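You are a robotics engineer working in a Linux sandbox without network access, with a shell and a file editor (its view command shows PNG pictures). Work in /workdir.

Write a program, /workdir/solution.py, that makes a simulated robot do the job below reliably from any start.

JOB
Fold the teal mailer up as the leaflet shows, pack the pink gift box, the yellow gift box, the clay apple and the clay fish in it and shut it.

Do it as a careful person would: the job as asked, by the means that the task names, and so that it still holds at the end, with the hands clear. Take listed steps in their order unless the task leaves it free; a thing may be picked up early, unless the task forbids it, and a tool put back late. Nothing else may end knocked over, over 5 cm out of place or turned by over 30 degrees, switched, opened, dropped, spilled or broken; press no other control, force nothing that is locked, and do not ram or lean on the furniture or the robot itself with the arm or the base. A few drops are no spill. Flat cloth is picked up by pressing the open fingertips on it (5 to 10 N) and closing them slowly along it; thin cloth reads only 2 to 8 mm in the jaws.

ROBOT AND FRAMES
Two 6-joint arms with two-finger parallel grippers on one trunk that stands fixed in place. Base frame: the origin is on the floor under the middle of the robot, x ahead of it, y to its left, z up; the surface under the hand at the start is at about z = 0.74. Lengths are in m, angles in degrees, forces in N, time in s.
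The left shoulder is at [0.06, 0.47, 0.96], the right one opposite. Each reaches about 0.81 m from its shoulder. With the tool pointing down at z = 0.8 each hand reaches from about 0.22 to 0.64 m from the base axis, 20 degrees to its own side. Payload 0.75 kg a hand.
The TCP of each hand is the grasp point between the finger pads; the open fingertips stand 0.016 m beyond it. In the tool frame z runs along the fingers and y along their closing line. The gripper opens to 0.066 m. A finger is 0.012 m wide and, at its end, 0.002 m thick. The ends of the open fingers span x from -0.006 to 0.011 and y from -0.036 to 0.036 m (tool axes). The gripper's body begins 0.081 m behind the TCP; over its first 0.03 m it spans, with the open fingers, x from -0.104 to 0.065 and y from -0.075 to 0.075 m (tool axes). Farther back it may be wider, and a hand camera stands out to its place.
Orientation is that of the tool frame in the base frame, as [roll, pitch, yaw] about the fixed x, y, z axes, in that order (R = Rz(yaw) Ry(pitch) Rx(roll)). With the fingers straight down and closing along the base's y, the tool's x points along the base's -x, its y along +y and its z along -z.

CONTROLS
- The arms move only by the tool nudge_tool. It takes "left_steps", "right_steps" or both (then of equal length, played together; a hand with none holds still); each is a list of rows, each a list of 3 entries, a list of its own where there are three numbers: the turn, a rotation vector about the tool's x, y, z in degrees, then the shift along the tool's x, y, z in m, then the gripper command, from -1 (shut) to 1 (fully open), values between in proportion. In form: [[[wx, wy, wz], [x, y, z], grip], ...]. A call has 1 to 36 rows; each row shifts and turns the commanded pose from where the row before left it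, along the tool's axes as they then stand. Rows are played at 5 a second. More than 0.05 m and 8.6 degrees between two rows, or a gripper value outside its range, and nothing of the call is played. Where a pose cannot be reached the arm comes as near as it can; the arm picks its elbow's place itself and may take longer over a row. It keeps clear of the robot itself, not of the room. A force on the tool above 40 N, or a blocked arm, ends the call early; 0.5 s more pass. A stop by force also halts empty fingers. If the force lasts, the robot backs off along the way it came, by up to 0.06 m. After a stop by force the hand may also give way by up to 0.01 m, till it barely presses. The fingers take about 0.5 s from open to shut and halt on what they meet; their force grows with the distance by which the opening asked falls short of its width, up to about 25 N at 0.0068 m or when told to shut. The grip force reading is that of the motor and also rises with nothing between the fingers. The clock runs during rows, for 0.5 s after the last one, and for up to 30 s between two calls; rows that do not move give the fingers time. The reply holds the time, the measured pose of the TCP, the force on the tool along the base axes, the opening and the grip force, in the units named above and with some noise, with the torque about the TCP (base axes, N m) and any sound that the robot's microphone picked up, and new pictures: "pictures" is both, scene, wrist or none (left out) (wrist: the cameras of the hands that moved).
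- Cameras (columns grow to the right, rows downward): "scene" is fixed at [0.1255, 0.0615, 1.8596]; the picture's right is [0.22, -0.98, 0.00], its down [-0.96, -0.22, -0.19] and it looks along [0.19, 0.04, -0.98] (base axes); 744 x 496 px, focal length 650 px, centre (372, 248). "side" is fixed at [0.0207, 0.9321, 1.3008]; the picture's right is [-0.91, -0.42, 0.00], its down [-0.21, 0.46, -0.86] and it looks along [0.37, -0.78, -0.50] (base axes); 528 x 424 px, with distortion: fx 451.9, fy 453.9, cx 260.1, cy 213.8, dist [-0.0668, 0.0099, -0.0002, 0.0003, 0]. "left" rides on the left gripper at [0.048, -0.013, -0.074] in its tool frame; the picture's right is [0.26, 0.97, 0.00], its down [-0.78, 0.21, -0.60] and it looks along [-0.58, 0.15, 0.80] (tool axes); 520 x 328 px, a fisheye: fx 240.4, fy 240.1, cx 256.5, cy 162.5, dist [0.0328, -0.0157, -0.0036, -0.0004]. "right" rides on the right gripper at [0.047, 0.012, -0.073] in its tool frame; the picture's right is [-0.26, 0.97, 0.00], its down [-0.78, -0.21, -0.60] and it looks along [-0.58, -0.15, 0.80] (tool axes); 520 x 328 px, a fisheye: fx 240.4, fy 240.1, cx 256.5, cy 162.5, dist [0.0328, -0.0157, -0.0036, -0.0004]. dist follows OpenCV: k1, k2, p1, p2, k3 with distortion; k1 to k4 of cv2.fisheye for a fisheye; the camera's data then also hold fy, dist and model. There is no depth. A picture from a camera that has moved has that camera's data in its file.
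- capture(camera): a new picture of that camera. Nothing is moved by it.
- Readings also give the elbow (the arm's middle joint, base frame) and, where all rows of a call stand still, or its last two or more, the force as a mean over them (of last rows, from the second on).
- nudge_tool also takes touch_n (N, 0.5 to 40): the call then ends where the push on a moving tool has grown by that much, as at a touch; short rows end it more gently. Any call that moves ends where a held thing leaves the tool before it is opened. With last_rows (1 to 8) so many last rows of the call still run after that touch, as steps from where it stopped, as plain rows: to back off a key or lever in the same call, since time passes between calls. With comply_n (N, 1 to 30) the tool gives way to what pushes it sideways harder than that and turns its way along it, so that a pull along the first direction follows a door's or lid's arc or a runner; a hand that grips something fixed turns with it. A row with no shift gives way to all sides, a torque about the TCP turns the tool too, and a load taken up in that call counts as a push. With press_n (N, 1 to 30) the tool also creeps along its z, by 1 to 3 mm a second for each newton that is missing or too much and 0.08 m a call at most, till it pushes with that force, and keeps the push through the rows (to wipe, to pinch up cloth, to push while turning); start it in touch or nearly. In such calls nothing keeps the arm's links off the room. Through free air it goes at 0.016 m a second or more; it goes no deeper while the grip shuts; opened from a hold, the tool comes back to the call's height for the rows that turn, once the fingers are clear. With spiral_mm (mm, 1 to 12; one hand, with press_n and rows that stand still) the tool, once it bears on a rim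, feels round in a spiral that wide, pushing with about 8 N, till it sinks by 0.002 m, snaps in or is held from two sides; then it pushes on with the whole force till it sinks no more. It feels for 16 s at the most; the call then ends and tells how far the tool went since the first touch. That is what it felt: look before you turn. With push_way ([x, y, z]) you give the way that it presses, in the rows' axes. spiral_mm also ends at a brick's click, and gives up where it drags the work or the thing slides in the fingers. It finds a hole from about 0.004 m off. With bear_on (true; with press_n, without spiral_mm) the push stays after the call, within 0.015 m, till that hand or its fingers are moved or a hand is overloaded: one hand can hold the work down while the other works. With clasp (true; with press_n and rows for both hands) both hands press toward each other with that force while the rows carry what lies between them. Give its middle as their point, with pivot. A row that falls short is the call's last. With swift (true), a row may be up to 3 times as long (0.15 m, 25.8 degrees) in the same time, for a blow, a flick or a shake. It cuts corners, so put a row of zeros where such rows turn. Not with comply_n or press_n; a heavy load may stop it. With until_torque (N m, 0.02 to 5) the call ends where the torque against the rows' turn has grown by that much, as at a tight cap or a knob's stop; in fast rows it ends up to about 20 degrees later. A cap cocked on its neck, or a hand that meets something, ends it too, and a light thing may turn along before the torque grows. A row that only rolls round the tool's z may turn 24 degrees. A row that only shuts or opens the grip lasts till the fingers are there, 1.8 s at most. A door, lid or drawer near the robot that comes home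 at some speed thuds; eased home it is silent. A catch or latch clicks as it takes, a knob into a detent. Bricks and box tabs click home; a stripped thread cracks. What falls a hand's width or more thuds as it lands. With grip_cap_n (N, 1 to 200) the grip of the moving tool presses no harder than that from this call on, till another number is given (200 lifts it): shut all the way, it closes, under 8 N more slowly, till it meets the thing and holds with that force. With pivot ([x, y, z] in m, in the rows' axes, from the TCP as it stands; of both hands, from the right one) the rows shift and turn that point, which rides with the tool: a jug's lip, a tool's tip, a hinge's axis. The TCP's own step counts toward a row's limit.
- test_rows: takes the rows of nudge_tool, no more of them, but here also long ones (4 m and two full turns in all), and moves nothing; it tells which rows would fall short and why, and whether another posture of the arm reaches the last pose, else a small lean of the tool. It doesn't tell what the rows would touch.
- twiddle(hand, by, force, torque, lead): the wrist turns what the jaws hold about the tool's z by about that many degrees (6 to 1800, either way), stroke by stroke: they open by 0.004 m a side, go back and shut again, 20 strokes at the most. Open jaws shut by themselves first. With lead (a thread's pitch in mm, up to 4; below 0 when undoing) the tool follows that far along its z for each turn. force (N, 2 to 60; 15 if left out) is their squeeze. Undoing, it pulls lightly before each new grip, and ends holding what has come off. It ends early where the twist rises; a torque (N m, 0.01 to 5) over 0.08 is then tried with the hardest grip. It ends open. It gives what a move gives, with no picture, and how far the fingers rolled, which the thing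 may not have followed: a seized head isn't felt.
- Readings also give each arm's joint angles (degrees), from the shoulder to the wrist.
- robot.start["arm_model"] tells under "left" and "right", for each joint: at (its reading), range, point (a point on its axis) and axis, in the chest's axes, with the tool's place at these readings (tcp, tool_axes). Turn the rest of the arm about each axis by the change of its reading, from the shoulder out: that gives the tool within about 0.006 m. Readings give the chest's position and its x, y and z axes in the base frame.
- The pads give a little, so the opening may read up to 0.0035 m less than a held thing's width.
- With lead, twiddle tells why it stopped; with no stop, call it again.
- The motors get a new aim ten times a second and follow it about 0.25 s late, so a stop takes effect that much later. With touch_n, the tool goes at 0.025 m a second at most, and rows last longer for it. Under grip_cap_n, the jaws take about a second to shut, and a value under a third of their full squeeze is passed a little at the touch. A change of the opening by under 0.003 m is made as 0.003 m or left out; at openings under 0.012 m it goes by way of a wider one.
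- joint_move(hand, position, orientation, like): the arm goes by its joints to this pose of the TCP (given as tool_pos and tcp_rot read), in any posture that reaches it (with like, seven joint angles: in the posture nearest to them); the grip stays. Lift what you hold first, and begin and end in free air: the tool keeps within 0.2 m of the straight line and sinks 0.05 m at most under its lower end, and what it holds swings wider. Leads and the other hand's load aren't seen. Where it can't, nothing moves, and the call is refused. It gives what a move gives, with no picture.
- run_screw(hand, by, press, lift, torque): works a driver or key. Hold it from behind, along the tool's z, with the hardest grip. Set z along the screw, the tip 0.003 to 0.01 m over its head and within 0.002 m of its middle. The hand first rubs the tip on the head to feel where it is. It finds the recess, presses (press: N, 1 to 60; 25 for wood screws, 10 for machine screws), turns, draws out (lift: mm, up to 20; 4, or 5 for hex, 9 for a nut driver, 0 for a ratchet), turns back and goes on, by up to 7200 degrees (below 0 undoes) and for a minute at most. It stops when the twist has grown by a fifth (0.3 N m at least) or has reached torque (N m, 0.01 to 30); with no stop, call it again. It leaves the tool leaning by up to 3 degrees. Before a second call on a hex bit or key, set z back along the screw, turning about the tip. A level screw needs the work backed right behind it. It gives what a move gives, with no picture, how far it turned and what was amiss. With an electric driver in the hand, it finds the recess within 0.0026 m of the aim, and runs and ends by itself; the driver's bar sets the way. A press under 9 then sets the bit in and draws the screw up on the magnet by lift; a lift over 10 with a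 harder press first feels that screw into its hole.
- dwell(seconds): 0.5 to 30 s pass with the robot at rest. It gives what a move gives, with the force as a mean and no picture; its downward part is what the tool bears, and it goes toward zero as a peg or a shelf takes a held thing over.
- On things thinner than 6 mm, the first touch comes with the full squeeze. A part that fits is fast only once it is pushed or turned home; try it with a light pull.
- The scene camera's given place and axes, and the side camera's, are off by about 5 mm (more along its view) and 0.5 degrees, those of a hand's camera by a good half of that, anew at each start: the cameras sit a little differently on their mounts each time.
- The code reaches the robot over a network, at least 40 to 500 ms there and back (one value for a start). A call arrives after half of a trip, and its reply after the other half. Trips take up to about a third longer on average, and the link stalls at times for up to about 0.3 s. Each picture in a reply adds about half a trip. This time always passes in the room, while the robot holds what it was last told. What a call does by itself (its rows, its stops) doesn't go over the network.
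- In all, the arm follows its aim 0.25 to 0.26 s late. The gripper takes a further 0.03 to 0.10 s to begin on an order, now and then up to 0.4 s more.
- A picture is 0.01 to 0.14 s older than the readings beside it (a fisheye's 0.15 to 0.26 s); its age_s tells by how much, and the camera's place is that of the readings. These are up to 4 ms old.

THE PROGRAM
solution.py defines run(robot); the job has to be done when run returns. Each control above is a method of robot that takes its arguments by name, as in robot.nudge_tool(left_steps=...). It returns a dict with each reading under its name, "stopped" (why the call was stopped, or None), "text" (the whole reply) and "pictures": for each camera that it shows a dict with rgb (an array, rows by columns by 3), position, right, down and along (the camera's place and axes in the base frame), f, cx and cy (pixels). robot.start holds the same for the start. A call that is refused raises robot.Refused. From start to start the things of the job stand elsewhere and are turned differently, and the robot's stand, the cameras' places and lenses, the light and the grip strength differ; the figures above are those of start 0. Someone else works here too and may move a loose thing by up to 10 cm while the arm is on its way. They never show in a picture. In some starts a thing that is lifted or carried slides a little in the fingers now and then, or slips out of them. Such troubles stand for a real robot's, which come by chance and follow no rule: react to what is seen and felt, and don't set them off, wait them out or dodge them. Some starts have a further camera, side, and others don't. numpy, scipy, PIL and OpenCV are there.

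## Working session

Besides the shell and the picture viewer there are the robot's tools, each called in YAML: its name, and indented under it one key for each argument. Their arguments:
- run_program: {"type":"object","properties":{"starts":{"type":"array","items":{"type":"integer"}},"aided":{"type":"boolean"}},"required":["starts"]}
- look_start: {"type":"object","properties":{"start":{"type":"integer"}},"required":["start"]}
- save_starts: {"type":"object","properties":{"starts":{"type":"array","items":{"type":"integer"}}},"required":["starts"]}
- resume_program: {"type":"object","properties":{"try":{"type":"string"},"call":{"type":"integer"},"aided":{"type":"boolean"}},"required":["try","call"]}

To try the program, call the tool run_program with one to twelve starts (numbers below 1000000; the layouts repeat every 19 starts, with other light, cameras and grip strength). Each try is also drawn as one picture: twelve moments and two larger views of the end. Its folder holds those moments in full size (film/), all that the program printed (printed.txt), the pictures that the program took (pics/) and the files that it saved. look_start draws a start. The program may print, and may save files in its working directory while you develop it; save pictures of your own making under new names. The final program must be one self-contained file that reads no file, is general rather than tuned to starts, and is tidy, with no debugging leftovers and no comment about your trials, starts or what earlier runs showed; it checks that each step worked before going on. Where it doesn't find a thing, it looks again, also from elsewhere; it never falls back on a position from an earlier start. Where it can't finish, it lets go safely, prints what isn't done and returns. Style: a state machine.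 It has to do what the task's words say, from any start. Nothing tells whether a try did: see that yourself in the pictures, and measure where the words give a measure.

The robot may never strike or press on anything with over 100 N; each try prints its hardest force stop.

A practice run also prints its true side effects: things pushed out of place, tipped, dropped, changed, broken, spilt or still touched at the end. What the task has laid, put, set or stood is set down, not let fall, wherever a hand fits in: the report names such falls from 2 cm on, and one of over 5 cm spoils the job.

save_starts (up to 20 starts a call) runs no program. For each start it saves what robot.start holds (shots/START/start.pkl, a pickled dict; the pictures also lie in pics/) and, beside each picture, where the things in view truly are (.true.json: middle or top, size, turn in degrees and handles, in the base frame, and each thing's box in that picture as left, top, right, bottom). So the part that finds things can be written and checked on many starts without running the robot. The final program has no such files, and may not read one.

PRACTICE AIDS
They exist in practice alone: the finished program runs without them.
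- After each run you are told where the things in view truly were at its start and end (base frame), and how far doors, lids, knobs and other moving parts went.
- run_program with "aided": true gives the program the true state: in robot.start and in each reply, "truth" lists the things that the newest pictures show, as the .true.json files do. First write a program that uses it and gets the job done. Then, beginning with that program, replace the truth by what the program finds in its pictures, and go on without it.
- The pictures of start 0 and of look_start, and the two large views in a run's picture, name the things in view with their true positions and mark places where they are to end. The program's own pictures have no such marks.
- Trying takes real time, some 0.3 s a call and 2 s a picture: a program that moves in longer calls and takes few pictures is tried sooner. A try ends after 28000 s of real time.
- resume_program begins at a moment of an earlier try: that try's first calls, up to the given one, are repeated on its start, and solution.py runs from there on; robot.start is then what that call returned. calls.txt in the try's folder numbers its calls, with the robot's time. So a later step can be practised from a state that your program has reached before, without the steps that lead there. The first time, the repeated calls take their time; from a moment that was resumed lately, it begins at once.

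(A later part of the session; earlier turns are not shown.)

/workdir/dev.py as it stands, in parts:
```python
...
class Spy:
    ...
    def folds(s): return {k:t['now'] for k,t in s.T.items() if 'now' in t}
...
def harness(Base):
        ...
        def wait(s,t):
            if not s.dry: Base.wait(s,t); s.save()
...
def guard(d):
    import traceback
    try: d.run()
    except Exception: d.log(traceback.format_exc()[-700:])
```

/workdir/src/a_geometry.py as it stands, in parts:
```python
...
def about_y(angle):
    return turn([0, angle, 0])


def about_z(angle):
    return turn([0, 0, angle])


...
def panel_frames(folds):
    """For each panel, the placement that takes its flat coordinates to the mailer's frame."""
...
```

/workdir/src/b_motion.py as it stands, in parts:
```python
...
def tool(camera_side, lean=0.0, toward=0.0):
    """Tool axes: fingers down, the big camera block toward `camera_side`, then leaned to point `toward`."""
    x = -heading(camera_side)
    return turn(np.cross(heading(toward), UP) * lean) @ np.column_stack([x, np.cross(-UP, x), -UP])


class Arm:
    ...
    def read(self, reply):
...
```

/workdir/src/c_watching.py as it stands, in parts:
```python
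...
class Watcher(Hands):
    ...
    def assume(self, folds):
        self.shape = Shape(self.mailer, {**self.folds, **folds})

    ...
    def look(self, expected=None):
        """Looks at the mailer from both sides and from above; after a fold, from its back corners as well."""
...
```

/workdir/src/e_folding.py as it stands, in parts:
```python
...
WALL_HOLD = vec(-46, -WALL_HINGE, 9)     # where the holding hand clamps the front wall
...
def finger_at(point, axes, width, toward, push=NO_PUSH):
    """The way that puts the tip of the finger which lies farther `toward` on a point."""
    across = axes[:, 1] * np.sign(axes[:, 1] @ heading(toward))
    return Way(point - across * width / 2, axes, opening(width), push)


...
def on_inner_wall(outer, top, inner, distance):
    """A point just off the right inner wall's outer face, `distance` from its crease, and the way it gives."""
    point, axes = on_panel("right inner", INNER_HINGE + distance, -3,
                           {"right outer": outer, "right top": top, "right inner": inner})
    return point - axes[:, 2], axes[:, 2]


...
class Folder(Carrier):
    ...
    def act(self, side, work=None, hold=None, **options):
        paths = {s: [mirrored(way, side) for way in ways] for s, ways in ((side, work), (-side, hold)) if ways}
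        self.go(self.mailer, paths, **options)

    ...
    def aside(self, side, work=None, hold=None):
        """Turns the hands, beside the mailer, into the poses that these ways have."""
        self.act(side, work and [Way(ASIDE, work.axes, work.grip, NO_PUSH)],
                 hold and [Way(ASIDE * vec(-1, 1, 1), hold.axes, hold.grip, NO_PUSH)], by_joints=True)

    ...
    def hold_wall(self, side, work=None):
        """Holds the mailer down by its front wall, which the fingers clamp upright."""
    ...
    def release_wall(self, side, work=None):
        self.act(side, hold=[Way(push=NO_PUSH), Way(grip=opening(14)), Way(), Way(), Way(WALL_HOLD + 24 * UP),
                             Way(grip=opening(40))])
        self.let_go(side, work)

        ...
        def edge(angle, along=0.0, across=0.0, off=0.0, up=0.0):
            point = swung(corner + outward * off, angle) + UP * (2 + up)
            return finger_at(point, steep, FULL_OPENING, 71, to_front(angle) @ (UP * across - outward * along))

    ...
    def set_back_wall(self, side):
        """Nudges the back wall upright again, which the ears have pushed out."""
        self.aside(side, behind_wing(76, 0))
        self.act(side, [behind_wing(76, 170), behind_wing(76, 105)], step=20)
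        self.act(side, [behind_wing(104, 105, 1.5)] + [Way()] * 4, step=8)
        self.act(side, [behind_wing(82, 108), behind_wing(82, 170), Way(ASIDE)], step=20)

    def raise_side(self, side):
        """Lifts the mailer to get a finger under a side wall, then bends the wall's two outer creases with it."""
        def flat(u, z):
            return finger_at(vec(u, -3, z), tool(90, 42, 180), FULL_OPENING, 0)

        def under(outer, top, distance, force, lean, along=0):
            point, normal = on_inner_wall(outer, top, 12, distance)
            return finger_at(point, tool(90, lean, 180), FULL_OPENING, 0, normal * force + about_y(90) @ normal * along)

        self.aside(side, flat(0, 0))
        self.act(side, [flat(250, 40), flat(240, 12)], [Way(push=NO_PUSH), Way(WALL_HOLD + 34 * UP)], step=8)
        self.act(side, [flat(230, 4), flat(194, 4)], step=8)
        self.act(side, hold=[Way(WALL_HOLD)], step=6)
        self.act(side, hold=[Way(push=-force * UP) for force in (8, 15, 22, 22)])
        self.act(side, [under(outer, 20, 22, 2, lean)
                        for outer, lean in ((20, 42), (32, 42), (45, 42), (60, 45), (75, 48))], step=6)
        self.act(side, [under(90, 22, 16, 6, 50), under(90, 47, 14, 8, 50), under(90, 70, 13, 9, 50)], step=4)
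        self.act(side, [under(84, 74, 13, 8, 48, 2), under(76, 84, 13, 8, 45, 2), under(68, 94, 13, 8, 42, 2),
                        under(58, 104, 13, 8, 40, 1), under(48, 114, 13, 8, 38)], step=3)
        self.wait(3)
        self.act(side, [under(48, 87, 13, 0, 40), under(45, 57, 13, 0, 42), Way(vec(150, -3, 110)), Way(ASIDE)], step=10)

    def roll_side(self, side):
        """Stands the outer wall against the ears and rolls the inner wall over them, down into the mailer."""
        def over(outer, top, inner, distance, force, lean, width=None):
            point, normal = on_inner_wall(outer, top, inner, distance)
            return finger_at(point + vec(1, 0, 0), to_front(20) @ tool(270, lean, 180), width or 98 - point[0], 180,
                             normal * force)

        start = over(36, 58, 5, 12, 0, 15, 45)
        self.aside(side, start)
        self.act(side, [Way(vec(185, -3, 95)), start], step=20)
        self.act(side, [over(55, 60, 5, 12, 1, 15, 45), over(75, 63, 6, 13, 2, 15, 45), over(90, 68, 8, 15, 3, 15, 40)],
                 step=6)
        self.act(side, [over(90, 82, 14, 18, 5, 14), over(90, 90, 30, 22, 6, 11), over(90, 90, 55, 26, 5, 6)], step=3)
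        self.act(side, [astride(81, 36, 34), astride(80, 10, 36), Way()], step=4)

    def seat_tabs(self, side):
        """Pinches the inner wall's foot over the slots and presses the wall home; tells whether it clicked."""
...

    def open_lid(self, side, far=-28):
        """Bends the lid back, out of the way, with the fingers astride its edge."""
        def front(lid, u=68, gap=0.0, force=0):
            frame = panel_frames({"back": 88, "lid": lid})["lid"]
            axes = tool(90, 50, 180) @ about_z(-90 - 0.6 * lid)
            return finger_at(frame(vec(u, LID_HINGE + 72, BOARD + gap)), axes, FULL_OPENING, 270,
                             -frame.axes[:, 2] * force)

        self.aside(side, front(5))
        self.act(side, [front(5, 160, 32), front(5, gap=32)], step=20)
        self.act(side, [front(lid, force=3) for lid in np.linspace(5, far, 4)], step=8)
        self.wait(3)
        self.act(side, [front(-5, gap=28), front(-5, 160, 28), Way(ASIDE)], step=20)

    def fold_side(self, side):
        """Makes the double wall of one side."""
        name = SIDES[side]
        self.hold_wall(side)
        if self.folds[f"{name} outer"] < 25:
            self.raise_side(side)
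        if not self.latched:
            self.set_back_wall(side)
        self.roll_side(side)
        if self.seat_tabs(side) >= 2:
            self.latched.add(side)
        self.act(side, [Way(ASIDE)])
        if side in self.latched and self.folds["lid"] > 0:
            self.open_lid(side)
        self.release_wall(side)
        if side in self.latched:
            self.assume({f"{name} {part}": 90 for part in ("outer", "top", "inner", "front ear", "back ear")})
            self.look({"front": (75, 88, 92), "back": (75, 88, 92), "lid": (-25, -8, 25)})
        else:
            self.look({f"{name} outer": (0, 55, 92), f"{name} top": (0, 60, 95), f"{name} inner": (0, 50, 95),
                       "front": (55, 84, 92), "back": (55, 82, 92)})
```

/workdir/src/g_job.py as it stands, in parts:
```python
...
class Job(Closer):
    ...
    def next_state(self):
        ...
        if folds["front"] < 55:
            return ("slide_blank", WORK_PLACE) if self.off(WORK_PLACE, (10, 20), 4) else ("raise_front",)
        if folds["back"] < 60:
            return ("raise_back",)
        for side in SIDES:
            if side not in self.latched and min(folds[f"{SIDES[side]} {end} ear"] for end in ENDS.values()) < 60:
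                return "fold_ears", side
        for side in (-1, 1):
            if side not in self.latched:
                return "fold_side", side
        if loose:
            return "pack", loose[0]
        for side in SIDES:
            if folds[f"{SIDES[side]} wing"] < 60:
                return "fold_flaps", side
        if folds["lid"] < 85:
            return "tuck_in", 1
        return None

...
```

View /workdir/view/a.png

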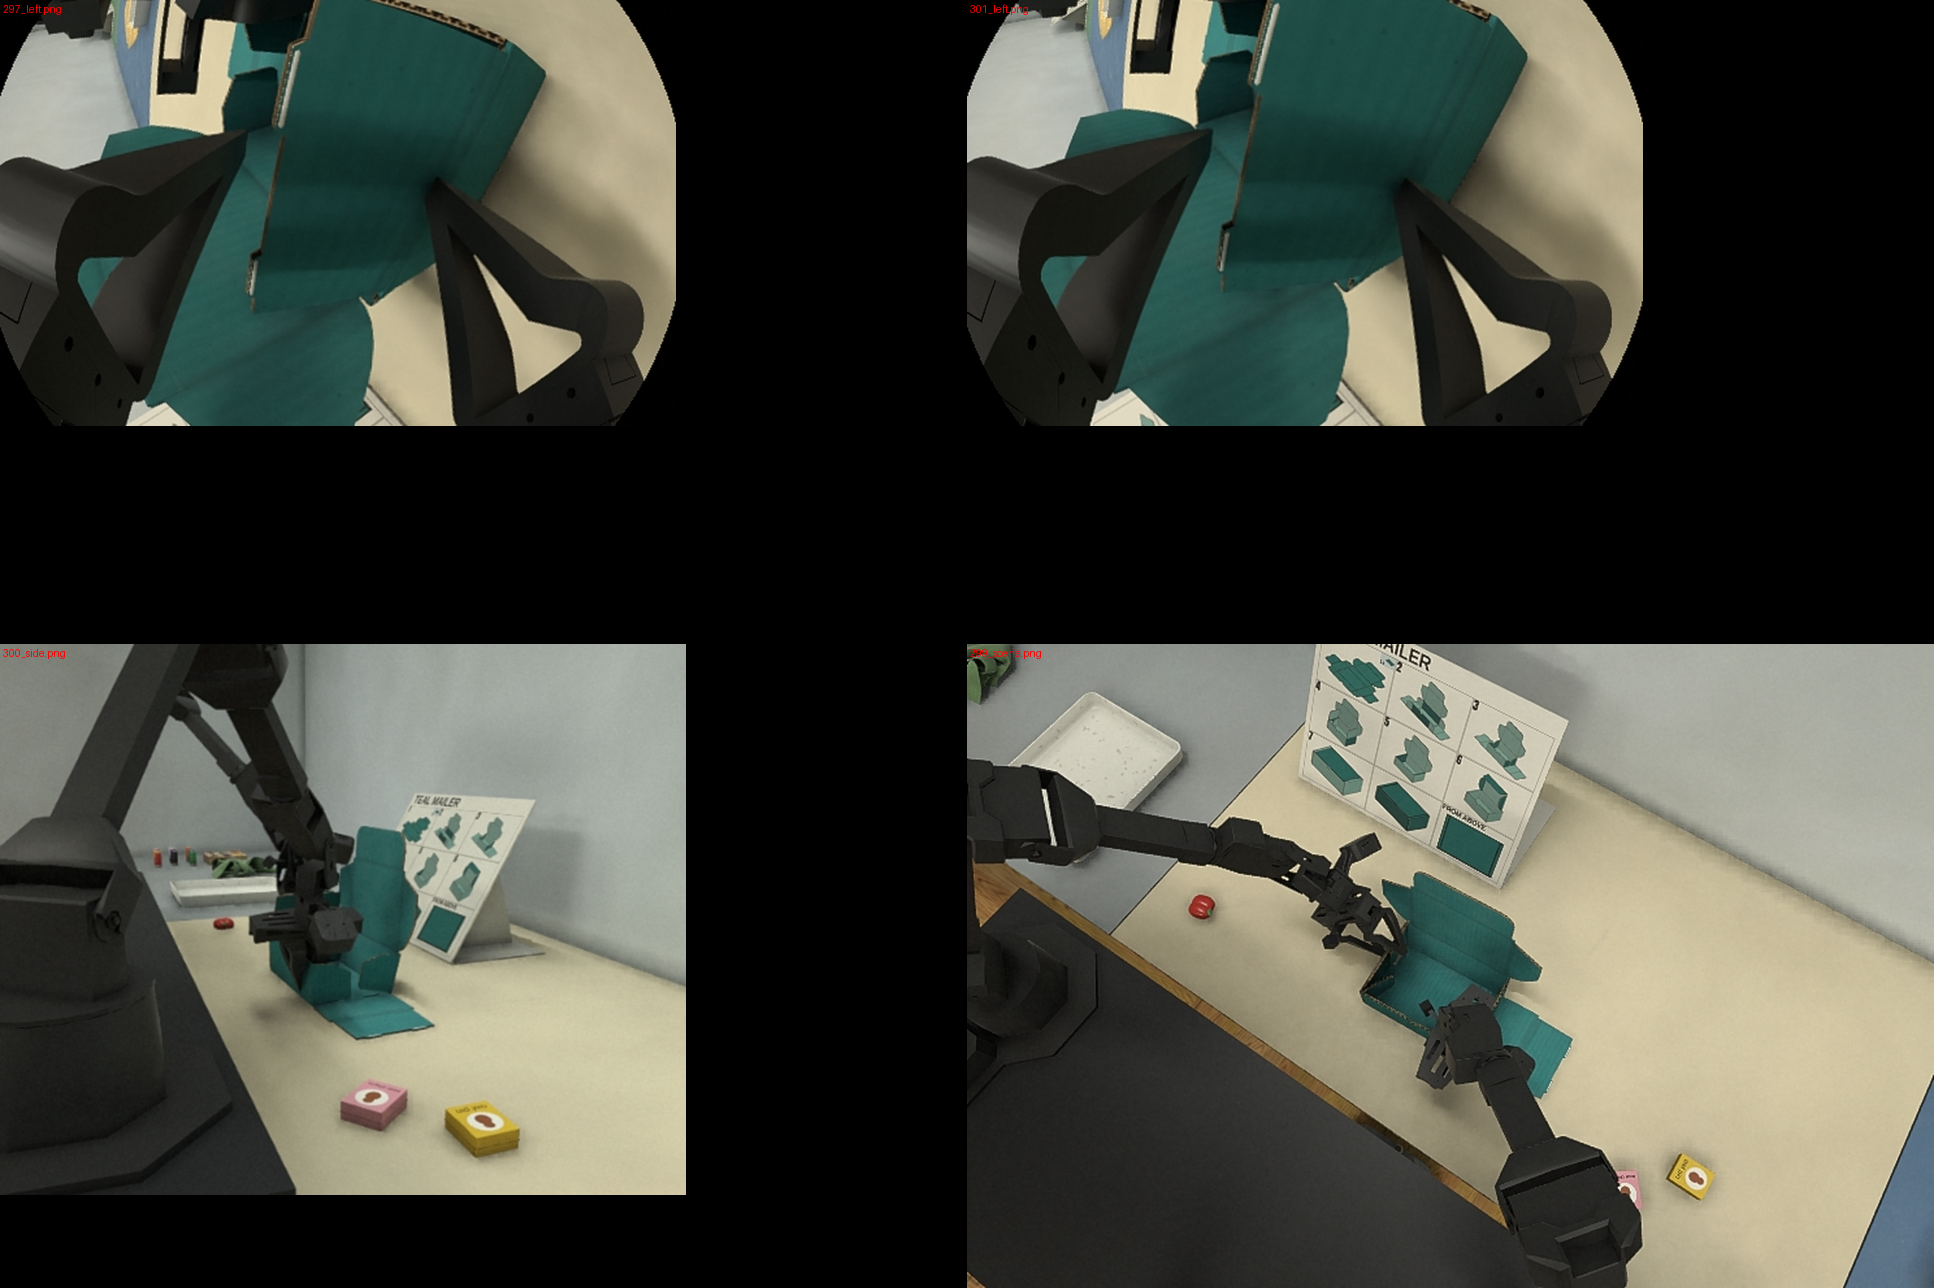

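```bash
cd /workdir
cat > solution.py <<'EOF'
import sys; sys.path.insert(0,'/workdir')
from dev import *
def run(robot):
    d=harness(Job)(robot,('076_start13',224))
    side=-1
    def under(outer, top, distance, force, lean, along=0):
        point, normal = on_inner_wall(outer, top, 12, distance)
        return finger_at(point, tool(90, lean, 180), FULL_OPENING, 0, normal * force + about_y(90) @ normal * along)
    d.act(side, [under(outer, 14, 22, 2, lean) for outer, lean in ((20, 42), (32, 42), (45, 42), (60, 45), (75, 48))], step=6)
    d.snap='scene side'
    for w in [under(90,10,23,4,50,1), under(90,22,23,7,50,3), under(90,38,21,7,50,3), under(90,55,17,7,50,2), under(90,70,14,7,50,2)]: d.act(side,[w], step=4)
    for w in [under(84, 74, 13, 8, 48, 2), under(76, 84, 13, 8, 45, 2), under(68, 94, 13, 8, 42, 2),
                        under(58, 104, 13, 8, 40, 1), under(48, 114, 13, 8, 38)]: d.act(side,[w],step=3)
    d.wait(3)
    d.act(side, [under(48, 87, 13, 0, 40), under(45, 57, 13, 0, 42), Way(vec(150, -3, 110)), Way(ASIDE)], step=10)
    d.snap=None
    d.release_wall(side)
    d.look({"left outer": (0, 48, 92), "left top": (0, 58, 100), "left inner": (0, 5, 90),"front": (55, 80, 92), "back": (55, 80, 92)})
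EOF
```

```text
(no output)
```

resume_program:
  try: "076_start13"
  call: 224
  aided: true

```text
start 13: the program ran to its end; ended at 639 s after 44 calls; force stops 0; side effects: none; picture: runs/078_start13/film.png
truly, at the start (base frame, m): teal mailer middle [0.339, -0.133, 0.741], turned -66.0 degrees; pink gift box middle [0.314, -0.388, 0.749], turned 128.0 degrees; teal mailer inside top [0.343, -0.131, 0.743], turned -66.0 degrees; yellow gift box middle [0.644, -0.231, 0.749], turned -106.0 degrees; clay apple middle [0.549, 0.138, 0.749], turned 109.0 degrees; clay fish middle [0.344, 0.101, 0.75], turned 175.0 degrees; teal mailer left back ear middle [0.371, 0.009, 0.741], turned to 0.0 degrees (shut 90.0, open 0.0); teal mailer left wall top middle [0.276, 0.009, 0.741], turned to 0.0 degrees (shut 90.0, open 0.0); teal mailer left inner wall middle [0.262, 0.039, 0.741], turned to 0.0 degrees (shut 90.0, open 0.0); teal mailer left outer wall middle [0.289, -0.021, 0.741], turned to -0.0 degrees (shut 90.0, open 0.0); teal mailer left lid wing middle [0.458, 0.034, 0.741], turned to 0.0 degrees (shut 90.0, open 0.0); teal mailer back wall middle [0.42, -0.097, 0.741], turned to -0.0 degrees (shut 90.0, open 0.0); teal mailer right inner wall middle [0.416, -0.305, 0.741], turned to 0.0 degrees (shut 90.0, open 0.0); teal mailer left front ear middle [0.212, -0.063, 0.741], turned to -0.0 degrees (shut 90.0, open 0.0); teal mailer right wall top middle [0.403, -0.275, 0.741], turned to 0.0 degrees (shut 90.0, open 0.0); teal mailer right outer wall middle [0.389, -0.245, 0.741], turned to -0.0 degrees (shut 90.0, open 0.0)
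truly, at the end (base frame, m): teal mailer middle [0.403, -0.005, 0.741], turned -86.0 degrees; pink gift box middle [0.314, -0.388, 0.749], turned 128.0 degrees; teal mailer inside top [0.407, -0.005, 0.743], turned -86.0 degrees; yellow gift box middle [0.383, -0.458, 0.749], turned 180.0 degrees; clay apple middle [0.321, 0.403, 0.749], turned -165.0 degrees; clay fish middle [0.455, 0.403, 0.75], turned -151.0 degrees; teal mailer left inner wall middle [0.394, 0.119, 0.818], turned to 1.5 degrees (shut 90.0, open 0.0); teal mailer left lid wing middle [0.463, 0.103, 0.858], turned to 0.0 degrees (shut 90.0, open 0.0); teal mailer left wall top middle [0.394, 0.129, 0.787], turned to 60.7 degrees (shut 90.0, open 0.0); teal mailer right lid wing middle [0.474, -0.104, 0.858], turned to 6.9 degrees (shut 90.0, open 0.0); teal mailer right inner wall middle [0.415, -0.193, 0.742], turned to -0.0 degrees (shut 90.0, open 0.0); teal mailer right wall top middle [0.413, -0.16, 0.742], turned to 0.1 degrees (shut 90.0, open 0.0); teal mailer right front ear middle [0.367, -0.099, 0.776], turned to 86.2 degrees (shut 90.0, open 0.0); teal mailer left outer wall middle [0.395, 0.109, 0.763], turned to 45.2 degrees (shut 90.0, open 0.0); teal mailer left front ear middle [0.355, 0.084, 0.776], turned to 85.7 degrees (shut 90.0, open 0.0); teal mailer right outer wall middle [0.411, -0.128, 0.742], turned to 0.1 degrees (shut 90.0, open 0.0)
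truly, parts that move: teal mailer left back ear turns from 90 (shut) to 0 (open) degrees: 0 at the start, 0 to 97.9 on the way, 78 at the end; teal mailer left wall top turns from 90 (shut) to 0 (open) degrees: 0 at the start, 0 to 105.5 on the way, 60.7 at the end; teal mailer left inner wall turns from 90 (shut) to 0 (open) degrees: 0 at the start, 0 to 13.1 on the way, 1.5 at the end; teal mailer left outer wall turns from 90 (shut) to 0 (open) degrees: -0 at the start, -0 to 90.5 on the way, 45.2 at the end; teal mailer left lid wing turns from 90 (shut) to 0 (open) degrees: 0 at the start, 0 to 0 on the way, 0 at the end; teal mailer back wall turns from 90 (shut) to 0 (open) degrees: -0 at the start, -0 to 81.2 on the way, 81 at the end; teal mailer right inner wall turns from 90 (shut) to 0 (open) degrees: 0 at the start, 0 to 0 on the way, -0 at the end; teal mailer left front ear turns from 90 (shut) to 0 (open) degrees: -0 at the start, -0 to 90.2 on the way, 85.7 at the end
```

```bash
cd /workdir && ./sv 078 20
```

```text
225 run:9 L[-85,-5,112] e[-1,-2,0] F[-3,-2,0] w64  
226 run:11 L[-62,-6,114] e[2,-3,-1] F[-3,-1,-2] w64 | M[401,-5] y-86 F=89 lbe=90 lfe=90 li=5 lo=90 lt=7 L=10 rbe=88 rfe=86  
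229 run:11 L[-54,-6,114] e[5,-3,1] F[-1,3,-2] w64 | M[401,-5] y-86 F=89 lbe=91 lfe=90 li=12 lo=90 lt=17 L=10 rbe=88 rfe=86  
232 run:11 L[-48,-6,109] e[5,-3,3] F[-1,1,2] w64 | M[401,-5] y-86 F=89 lbe=92 lfe=90 li=12 lo=90 lt=32 L=10 rbe=88 rfe=86  
235 run:11 L[-47,-8,99] e[5,-5,0] F[0,0,4] w65 | M[401,-5] y-86 F=89 lbe=96 lfe=90 li=11 lo=90 lt=53 L=10 rbe=88 rfe=86  
238 run:11 L[-46,-8,93] e[6,-5,0] F[1,1,5] w64 | M[401,-5] y-86 F=89 lbe=98 lfe=90 li=13 lo=89 lt=71 L=10 rbe=88 rfe=86  
241 run:13 L[-55,-8,93] e[4,-5,1] F[-4,-5,5] w66 | M[401,-5] y-86 F=89 lbe=87 lfe=89 li=10 lo=80 lt=77 L=10 rbe=88 rfe=86  
244 run:13 L[-61,-8,90] e[5,-5,1] F[2,0,5] w65 | M[401,-5] y-86 F=89 lbe=85 lfe=88 li=10 lo=73 lt=84 L=10 rbe=88 rfe=86  
247 run:13 L[-66,-8,87] e[5,-5,3] F[-1,-1,8] w65 | M[401,-5] y-86 F=89 lbe=83 lfe=88 li=8 lo=67 lt=89 L=10 rbe=88 rfe=86  
250 run:13 L[-72,-9,84] e[7,-6,5] F[0,-2,10] w65 | M[401,-5] y-86 F=89 lbe=81 lfe=87 li=6 lo=59 lt=95 L=10 rbe=88 rfe=86  
253 run:13 L[-81,-8,78] e[7,-5,6] F[-4,-5,13] w65 | M[401,-5] y-86 F=89 lbe=79 lfe=86 li=1 lo=49 lt=105 rbe=88 rfe=86  
257 run:15 L[-238,-18,133] e[2,2,3] F[2,5,0] w66 | M[401,-5] y-86 K=81 F=89 lfe=86 li=2 lt=61 rbe=88 rfe=86  
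260 release_wa:102 R[47,-56,29] e[1,3,-4] F[-4,3,-1] w40  
261 release_wa:104 R[240,-15,129] e[0,5,-1] F[-3,5,0] w40  
262 run:18 R[235,85,148] e[0,0,-2] F[1,-8,0] w66 L[-235,85,147] e[0,0,-3] F[1,3,-1] w66  
265 run:18 R[241,-26,179] e[1,4,-1] F[0,0,0] w66 L[-239,-26,183] e[1,4,3] F[1,4,1] w66  
268 LOOK run:18 407 -3 -85.9 K=80 F=76 lbe=92 lfe=89 lo=46 lt=64 L=12 rbe=93 rfe=85 mis0.00 
      TRUE M[403, -5, 741] y-86 lbe=78 lfe=86 li=2 lo=45 lt=61 rbe=88 rfe=86 t=639
```

```bash
cd /workdir && python3 - <<'EOF'
p='src/e_folding.py'; s=open(p).read()
a=s.index('    def raise_side'); b=s.index('    def roll_side')
s=s[:a]+'''    def slip_under_side(self, side):
        """Lifts the held mailer a little, to get a finger under the flat side wall."""
        def flat(u, z):
            return finger_at(vec(u, -3, z), tool(90, 42, 180), FULL_OPENING, 0)

        self.act(side, [flat(250, 40), flat(240, 12)], [Way(push=NO_PUSH), Way(WALL_HOLD + 34 * UP)], step=8)
        self.act(side, [flat(230, 4), flat(194, 4)], step=8)
        self.act(side, hold=[Way(WALL_HOLD)], step=6)
        self.act(side, hold=[Way(push=-force * UP) for force in (8, 15, 22, 22)])

    def bend_side(self, side):
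        """Bends a side wall's two outer creases; the second one goes farthest with the wall let back out."""
        def under(outer, top, distance, force, lean, along=0):
            point, normal = on_inner_wall(outer, top, 12, distance)
            return finger_at(point, tool(90, lean, 180), FULL_OPENING, 0, normal * force + about_y(90) @ normal * along)

        name = SIDES[side]
        raised = self.folds[f"{name} outer"]
        start = under(raised - 18, 0, 22, 0, 42)
        self.hold_wall(side)
        self.aside(side, start)
        if raised < 25:
            self.slip_under_side(side)
        else:
            self.act(side, [start._replace(tip=start.tip - 70 * start.axes[:, 2]), start], step=12)
        self.act(side, [under(outer, 14, 22, 2, max(42, 33 + outer / 5)) for outer in (20, 32, 45, 60, 75)
                        if outer > min(raised, 70)], step=6)
        self.act(side, [under(90, 10, 23, 4, 50, 1), under(90, 22, 23, 7, 50, 3), under(90, 38, 21, 7, 50, 3),
                        under(90, 55, 17, 7, 50, 2), under(90, 70, 14, 7, 50, 2)], step=4)
        self.act(side, [under(84, 74, 13, 8, 48, 2), under(76, 84, 13, 8, 45, 2), under(68, 94, 13, 8, 42, 2),
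                        under(58, 104, 13, 8, 40, 1), under(48, 114, 13, 8, 38)], step=3)
        self.wait(3)
        self.act(side, [under(48, 87, 13, 0, 40), under(45, 57, 13, 0, 42), Way(vec(150, -3, 110))], step=10)
        self.release_wall(side, [Way(ASIDE)])
        self.look_at_side(side)

    def look_at_side(self, side):
        name, walls = SIDES[side], (75, 88, 92) if self.latched else (55, 80, 92)
        self.look({f"{name} outer": (0, 48, 92), f"{name} top": (0, 58, 100), f"{name} inner": (0, 5, 110),
                   "front": walls, "back": walls})

'''+s[b:]
a=s.index('    def open_lid')
s=s[:a]+'''    def fold_side(self, side):
        """Makes the double wall of one side."""
        self.hold_wall(side)
        if not self.latched:
            self.set_back_wall(side)
        self.roll_side(side)
        clicks = self.seat_tabs(side)
        self.release_wall(side, [Way(ASIDE)])
        if clicks < 2:
            return self.look_at_side(side)
        self.latched.add(side)
        self.assume({f"{SIDES[side]} {part}": 90 for part in ("outer", "top", "inner", "front ear", "back ear")})
        self.look({"front": (75, 88, 92), "back": (75, 88, 92), "lid": (-25, self.folds["lid"], 25)})

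    def open_lid(self, side):
        """Bends the lid back, out of the way, with the fingers astride its edge."""
        def front(lid, u=68, gap=0.0, force=0):
            frame = panel_frames({"back": 88, "lid": lid})["lid"]
            axes = tool(90, 50, 180) @ about_z(-90 - 0.6 * lid)
            return finger_at(frame(vec(u, LID_HINGE + 72, BOARD + gap)), axes, FULL_OPENING, 270,
                             -frame.axes[:, 2] * force)

        start = self.folds["lid"] - 6
        self.hold_wall(side)
        self.aside(side, front(start))
        self.act(side, [front(start, 160, 32), front(start, gap=32)], step=20)
        self.act(side, [front(lid, force=3) for lid in np.linspace(start, -28, 4)], step=8)
        self.wait(3)
        self.act(side, [front(-5, gap=28), front(-5, 160, 28)], step=20)
        self.release_wall(side, [Way(ASIDE)])
        self.look({"lid": (-30, -8, 25)})
'''
open(p,'w').write(s)
p='src/g_job.py'; s=open(p).read()
s=s.replace('''            if side not in self.latched:
                return "fold_side", side
''','''            if side not in self.latched:
                if self.latched and folds["lid"] > 1:
                    return "open_lid", -side
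                bent = folds[f"{SIDES[side]} top"] + folds[f"{SIDES[side]} inner"] > 45
                return "fold_side" if bent else "bend_side", side
''')
open(p,'w').write(s)
EOF
tail -1 runs/078*/calls.txt; cat > solution.py <<'EOF'
import sys; sys.path.insert(0,'/workdir')
from dev import *
def run(robot):
    d=harness(Job)(robot,('078_start13',268))
    d.until=lambda st: d.tries[st]>(st==('fold_side',-1)) and st[0]!='slide_blank'
    guard(d)
EOF
./bk; cat t8.py
```

```text
268 639.3 s capture
next run 79
from dev import *
import sys
x,y,yaw=map(float,sys.argv[1:4])
d=dryjob(Job,x,y,yaw,back=30,lid=10); d.look()
d.raise_front(); d.raise_back(); d.fold_ears(1); d.fold_ears(-1)
for s in(-1,1):
    d.clicks=0; st=d.seat_tabs; d.seat_tabs=lambda s:(st(s),2)[1]; d.fold_side(s); del d.seat_tabs
d.fold_flaps(1); d.fold_flaps(-1); d.tuck_in(1)
```

resume_program:
  try: "078_start13"
  call: 268
  aided: true

```text
start 13: the program ran to its end; ended at 1200 s after 230 calls; force stops 0; side effects: none; picture: runs/079_start13/film.png
truly, at the start (base frame, m): teal mailer middle [0.339, -0.133, 0.741], turned -66.0 degrees; pink gift box middle [0.314, -0.388, 0.749], turned 128.0 degrees; teal mailer inside top [0.343, -0.131, 0.743], turned -66.0 degrees; yellow gift box middle [0.644, -0.231, 0.749], turned -106.0 degrees; clay apple middle [0.549, 0.138, 0.749], turned 109.0 degrees; clay fish middle [0.344, 0.101, 0.75], turned 175.0 degrees; teal mailer left back ear middle [0.371, 0.009, 0.741], turned to 0.0 degrees (shut 90.0, open 0.0); teal mailer left wall top middle [0.276, 0.009, 0.741], turned to 0.0 degrees (shut 90.0, open 0.0); teal mailer left inner wall middle [0.262, 0.039, 0.741], turned to 0.0 degrees (shut 90.0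, open 0.0); teal mailer left outer wall middle [0.289, -0.021, 0.741], turned to -0.0 degrees (shut 90.0, open 0.0); teal mailer left lid wing middle [0.458, 0.034, 0.741], turned to 0.0 degrees (shut 90.0, open 0.0); teal mailer back wall middle [0.42, -0.097, 0.741], turned to -0.0 degrees (shut 90.0, open 0.0); teal mailer right inner wall middle [0.416, -0.305, 0.741], turned to 0.0 degrees (shut 90.0, open 0.0); teal mailer left front ear middle [0.212, -0.063, 0.741], turned to -0.0 degrees (shut 90.0, open 0.0); teal mailer right wall top middle [0.403, -0.275, 0.741], turned to 0.0 degrees (shut 90.0, open 0.0); teal mailer right outer wall middle [0.389, -0.245, 0.741], turned to -0.0 degrees (shut 90.0, open 0.0)
truly, at the end (base frame, m): teal mailer middle [0.395, 0.0, 0.741], turned -83.0 degrees; pink gift box middle [0.426, -0.031, 0.752], turned 8.0 degrees; teal mailer inside top [0.399, 0.001, 0.743], turned -83.0 degrees; yellow gift box middle [0.375, -0.035, 0.752], turned 8.0 degrees; clay apple middle [0.42, 0.04, 0.752], turned 24.0 degrees; clay fish middle [0.372, 0.035, 0.753], turned 92.0 degrees; teal mailer left lid wing middle [0.448, 0.112, 0.859], turned to -1.3 degrees (shut 90.0, open 0.0); teal mailer left wall top middle [0.384, 0.09, 0.8], turned to 91.2 degrees (shut 90.0, open 0.0); teal mailer right lid wing middle [0.473, -0.095, 0.859], turned to 1.0 degrees (shut 90.0, open 0.0); teal mailer right wall top middle [0.406, -0.089, 0.801], turned to 90.2 degrees (shut 90.0, open 0.0); teal mailer left outer wall middle [0.383, 0.093, 0.771], turned to 89.5 degrees (shut 90.0, open 0.0); teal mailer right front ear middle [0.373, -0.093, 0.77], turned to 89.5 degrees (shut 90.0, open 0.0); teal mailer left inner wall middle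 [0.384, 0.086, 0.771], turned to 88.1 degrees (shut 90.0, open 0.0); teal mailer right outer wall middle [0.406, -0.092, 0.771], turned to 89.5 degrees (shut 90.0, open 0.0); teal mailer left back ear middle [0.416, 0.094, 0.77], turned to 89.5 degrees (shut 90.0, open 0.0); teal mailer right inner wall middle [0.405, -0.085, 0.771], turned to 89.1 degrees (shut 90.0, open 0.0)
truly, parts that move: teal mailer left back ear turns from 90 (shut) to 0 (open) degrees: 0 at the start, 0 to 97.9 on the way, 89.5 at the end; teal mailer left wall top turns from 90 (shut) to 0 (open) degrees: 0 at the start, 0 to 105.5 on the way, 91.2 at the end; teal mailer left inner wall turns from 90 (shut) to 0 (open) degrees: 0 at the start, 0 to 110.7 on the way, 88.1 at the end; teal mailer left outer wall turns from 90 (shut) to 0 (open) degrees: -0 at the start, -0 to 90.5 on the way, 89.5 at the end; teal mailer left lid wing turns from 90 (shut) to 0 (open) degrees: 0 at the start, -4.3 to 0 on the way, -1.3 at the end; teal mailer back wall turns from 90 (shut) to 0 (open) degrees: -0 at the start, -0 to 89.8 on the way, 89.8 at the end; teal mailer right inner wall turns from 90 (shut) to 0 (open) degrees: 0 at the start, -5 to 110.2 on the way, 89.1 at the end; teal mailer left front ear turns from 90 (shut) to 0 (open) degrees: -0 at the start, -0 to 90.2 on the way, 89.5 at the end
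```

```bash
cd /workdir && ./st 079
```

```text
# 079_start13
268 == fold_side -1 t=639
285 seat_tabs:272 L[-85112] e[000] F[-2-10] w20 [stopped in row 4 left hand: the held thing left the tool; the commanded pose is now the measured one] STOPPED
290 seat_tabs:275 L[-89-55] e[0-2-3] F[0117] w9 [heard: click click] 
307 SEE 406 -3 -84.3 K=87 F=91 lbe=90 lfe=90 li=90 lo=90 lt=90 L=12 rbe=93 rfe=85 rw=8 mis0.00 
   T M[401 -5] y-84 lbe=90 lfe=90 li=88 lo=90 lt=91 lw=-1 rbe=88 rfe=86 rw=7 t=730
307 == open_lid -1 t=730
327 SEE 407 -2 -84.5 K=87 F=92 lbe=90 lfe=90 li=90 lo=90 lt=90 L=-11 rbe=93 rfe=85 rw=7 mis0.00 
   T M[402 -3] y-85 lbe=90 li=88 lo=90 lt=91 lw=-1 rbe=88 rfe=86 rw=7 t=781
327 == bend_side 1 t=781
352 SEE 407 1 -84.5 K=88 F=91 lbe=90 lfe=90 li=90 lo=90 lt=90 L=-10 rbe=93 rfe=85 ri=7 ro=42 rt=59 rw=7 mis0.00 
   T M[402 0] y-85 lbe=90 li=88 lo=90 lt=91 lw=-1 rbe=86 rfe=86 ri=2 ro=42 rt=63 rw=7 t=848
352 == fold_side 1 t=848
364 seat_tabs:272 R[80-104] e[000] F[1-11] w26 [stopped in row 6 right hand: the held thing left the tool; the commanded pose is now the measured one] STOPPED
367 seat_tabs:272 R[82-212] e[000] F[1-1-1] w20 [stopped in row 6 right hand: the held thing left the tool; the commanded pose is now the measured one] STOPPED
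372 seat_tabs:275 R[86-74] e[0-4-4] F[-3118] w9 [heard: click click] 
389 SEE 404 4 -85.2 K=88 F=91 lbe=90 lfe=90 li=90 lo=90 lt=90 L=-10 rbe=90 rfe=90 ri=90 ro=90 rt=90 rw=8 mis0.02 
   T M[399 3] y-85 lbe=90 li=88 lo=90 lt=91 lw=-1 rbe=90 rfe=90 ri=90 ro=90 rt=90 rw=7 t=933
389 == pack pink gift box t=933
408 SEE 402 -3 -82.4 K=87 F=91 lbe=90 lfe=90 li=90 lo=90 lt=90 L=-7 rbe=90 rfe=90 ri=90 ro=90 rt=90 rw=8 mis0.01 
   T M[397 -3] y-83 lbe=90 li=88 lo=90 lt=91 lw=-1 rfe=90 ri=89 ro=90 rt=90 rw=7 t=979
408 == pack clay apple t=979
426 SEE 400 3 -84.1 K=87 F=91 lbe=90 lfe=90 li=90 lo=90 lt=90 L=-7 rbe=90 rfe=90 ri=90 ro=90 rt=90 rw=9 mis0.04 
   T M[395 2] y-84 lbe=90 li=88 lo=90 lt=91 lw=-1 rfe=90 ri=89 ro=90 rt=90 rw=7 t=1022
426 == pack yellow gift box t=1022
444 SEE 399 -3 -83.8 K=87 F=92 lbe=90 lfe=90 li=90 lo=90 lt=90 L=-6 rbe=90 rfe=90 ri=90 ro=90 rt=90 rw=9 mis0.03 
   T M[395 -4] y-84 lbe=90 li=88 lo=90 lt=91 lw=-1 rfe=90 ri=89 ro=90 rt=90 rw=7 t=1063
444 == pack clay fish t=1063
465 SEE 399 -2 -83.8 K=87 F=91 lbe=90 lfe=90 li=90 lo=90 lt=90 L=-7 rbe=90 rfe=90 ri=90 ro=90 rt=90 rw=9 mis0.03 
   T M[394 -3] y-84 lbe=90 li=88 lo=90 lt=91 lw=-1 rfe=90 ri=89 ro=90 rt=90 rw=7 t=1106
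465 == fold_flaps 1 t=1106
498 SEE 400 2 -82.8 K=88 F=92 lbe=90 lfe=90 li=90 lo=90 lt=90 L=-3 rbe=90 rfe=90 ri=90 ro=90 rt=90 rw=2 T=55 mis0.06 
   T M[395 0] y-83 lbe=90 li=88 lo=90 lt=91 lw=-1 rbe=90 rfe=90 ri=89 ro=90 rt=90 rw=1 t=1199
498 == fold_flaps 1 t=1199
```

```bash
cd /workdir && awk '$1>=389 && $1<=426 || $1>=465' runs/079*/log.txt | grep -v TRUE | cut -c1-130; ls runs/079*/pics/*.png | xargs -n1 basename | tr '\n' ' '
```

```text
389 LOOK fold_side:296 404 4 -85.2 K=88 F=91 lbe=90 lfe=90 li=90 lo=90 lt=90 L=-10 rbe=90 rfe=90 ri=90 ro=90 rt=90 rw=8 mis0.02 
389 ===== ('pack', 'pink gift box') t=933
390 hover:89 R[320,-388,123] e[-1,-1,-2] F[2,0,0] w66  
391 hover:90 R[319,-388,67] e[-1,-1,-3] F[2,0,-1] w66  
393 pick:105 R[319,-389,10] e[-2,-2,-4] F[2,0,-6] w66  
394 pick:108 R[318,-389,2] e[-3,-2,-2] F[-2,-2,5] w65  
395 pick:109 R[320,-387,2] e[-2,-1,-2] F[-2,1,1] w51  
396 pick:111 R[319,-387,121] e[-2,-1,-4] F[0,0,-1] w51  
398 pack:153 R[242,7,117] e[2,-2,-8] F[-2,2,-2] w51  
399 set_down:123 R[35,26,8] e[6,-3,-11] F[3,-2,0] w51  
400 set_down:125 R[31,29,5] e[2,0,-2] F[1,-1,9] w52  
401 set_down:128 R[29,29,5] e[0,0,-2] F[0,-1,7] w65  
402 set_down:129 R[34,28,109] e[5,-1,-16] F[-3,2,-2] w66  
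404 pack:158 R[240,9,118] e[0,0,-7] F[-3,4,-2] w66  
405 pack:159 R[241,-30,177] e[1,0,-3] F[0,0,-1] w66 L[-241,-33,176] e[-1,-3,-4] F[1,0,-1] w64  
408 LOOK pack:159 402 -3 -82.4 K=87 F=91 lbe=90 lfe=90 li=90 lo=90 lt=90 L=-7 rbe=90 rfe=90 ri=90 ro=90 rt=90 rw=8 mis0.01 
408 ===== ('pack', 'clay apple') t=979
409 hover:89 L[316,411,122] e[-4,1,-3] F[1,0,-2] w64  
410 hover:90 L[318,410,66] e[-2,0,-4] F[4,-1,-3] w64  
412 pick:105 L[319,404,12] e[-4,0,-2] F[-2,0,-2] w64  
413 pick:108 L[320,404,2] e[-2,0,-2] F[0,2,-2] w64  
414 pick:109 L[320,404,2] e[-2,0,-2] F[0,0,0] w40  
415 pick:111 L[320,405,122] e[-2,1,-3] F[0,0,-2] w40  
416 pack:153 L[-242,8,121] e[-2,-2,-4] F[1,1,0] w40  
417 set_down:123 L[-40,28,7] e[-4,-2,-12] F[9,3,-2] w40  
418 set_down:125 L[-37,29,5] e[-1,-1,-2] F[-1,-2,10] w40  
419 set_down:128 L[-37,30,6] e[-1,0,-1] F[2,1,1] w54  
420 set_down:129 L[-39,27,112] e[-3,-3,-13] F[0,-1,-1] w54  
422 pack:158 L[-239,9,123] e[1,-1,-2] F[4,2,1] w54  
423 pack:159 R[243,-31,176] e[3,-1,-4] F[0,1,0] w66 L[-240,-32,178] e[0,-2,-2] F[0,1,0] w66  
426 LOOK pack:159 400 3 -84.1 K=87 F=91 lbe=90 lfe=90 li=90 lo=90 lt=90 L=-7 rbe=90 rfe=90 ri=90 ro=90 rt=90 rw=9 mis0.04 
426 ===== ('pack', 'yellow gift box') t=1022
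465 LOOK pack:159 399 -2 -83.8 K=87 F=91 lbe=90 lfe=90 li=90 lo=90 lt=90 L=-7 rbe=90 rfe=90 ri=90 ro=90 rt=90 rw=9 mis0.03 
465 ===== ('fold_flaps', 1) t=1106
466 hold_wall:94 L[-243,-21,127] e[-3,-1,-3] F[-3,-2,-2] w60  
467 hold_wall:95 L[-52,-66,94] e[-6,-1,-6] F[-1,0,0] w60  
468 hold_wall:96 L[-51,-59,24] e[-5,0,-9] F[-2,0,0] w60  
469 hold_wall:97 L[-46,-60,5] e[0,-1,-4] F[4,1,1] w12  
470 hold_wall:98 L[-46,-60,5] e[0,-1,-4] F[2,2,1] w2  
471 hold_wall:99 L[-47,-60,5] e[-1,-1,-4] F[1,0,25] w2  
472 bend_tuck:31 R[240,-21,125] e[0,-1,-5] F[0,0,-1] w60  
473 bend_tuck:32 R[42,82,192] e[0,-1,-12] F[0,-3,0] w60  
474 bend_tuck:33 R[42,82,192] e[0,-1,-12] F[0,0,-1] w2  
475 bend_tuck:34 R[37,46,173] e[-5,-3,4] F[-1,0,7] w2  
477 bend_tuck:36 R[37,50,187] e[-5,-4,-5] F[-4,3,3] w2  
478 bend_tuck:37 R[43,53,184] e[1,-1,-8] F[0,3,0] w24  
479 bend_tuck:38 R[242,-21,126] e[2,-1,-4] F[0,1,-1] w24  
480 flatten_wi:52 R[241,-22,123] e[1,-2,-7] F[1,2,-1] w44  
481 flatten_wi:53 R[118,112,84] e[1,-3,-14] F[-1,2,0] w44  
482 flatten_wi:54 R[104,43,96] e[-5,-9,-12] F[2,-2,-2] w44  
483 flatten_wi:55 R[80,41,98] e[-5,-7,-10] F[2,1,-1] w52  
484 flatten_wi:56 R[60,54,98] e[1,-1,-9] F[0,1,-1] w38  
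485 flatten_wi:57 R[57,67,94] e[9,1,-14] F[3,-2,-1] w2  
487 free_wing:62 R[51,61,95] e[3,-2,-13] F[0,2,-1] w22  
488 free_wing:63 R[100,59,101] e[0,-2,-12] F[-1,4,-3] w34  
489 free_wing:64 R[241,-21,125] e[1,-1,-5] F[1,1,-2] w34  
490 release_wa:102 L[-49,-59,25] e[-3,0,-8] F[6,4,-1] w40  
491 release_wa:104 L[-240,-19,129] e[0,1,-1] F[1,1,-2] w40  
492 fold_flaps:132 R[237,83,142] e[2,-2,-8] F[0,-3,-1] w64 L[-236,83,143] e[-1,-2,-7] F[-1,-4,0] w64  
495 fold_flaps:132 R[241,-30,176] e[1,0,-4] F[-1,1,-2] w64 L[-241,-31,179] e[-1,-1,-1] F[1,4,0] w64  
498 LOOK fold_flaps:132 400 2 -82.8 K=88 F=92 lbe=90 lfe=90 li=90 lo=90 lt=90 L=-3 rbe=90 rfe=90 ri=90 ro=90 rt=90 rw=2 T=55 mis0.
498 ===== ('fold_flaps', 1) t=1199
316_scene.png 352_right.png 353_left.png 355_right.png 356_left.png 357_scene.png 373_right.png 374_left.png 376_right.png 377_left.png 378_scene.png 399_right.png 400_left.png 402_right.png 403_left.png 404_scene.png 437_right.png 438_left.png 440_right.png 441_left.png 442_scene.png 445_right.png 456_right.png 459_right.png 460_left.png 461_scene.png 464_left.png 474_left.png 477_right.png 478_left.png 479_scene.png 482_right.png 492_right.png 495_right.png 496_left.png 497_scene.png 500_left.png 503_left.png 513_left.png 516_right.png 517_left.png 518_scene.png 547_right.png 548_left.png 550_right.png 551_left.png 552_scene.png 
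```

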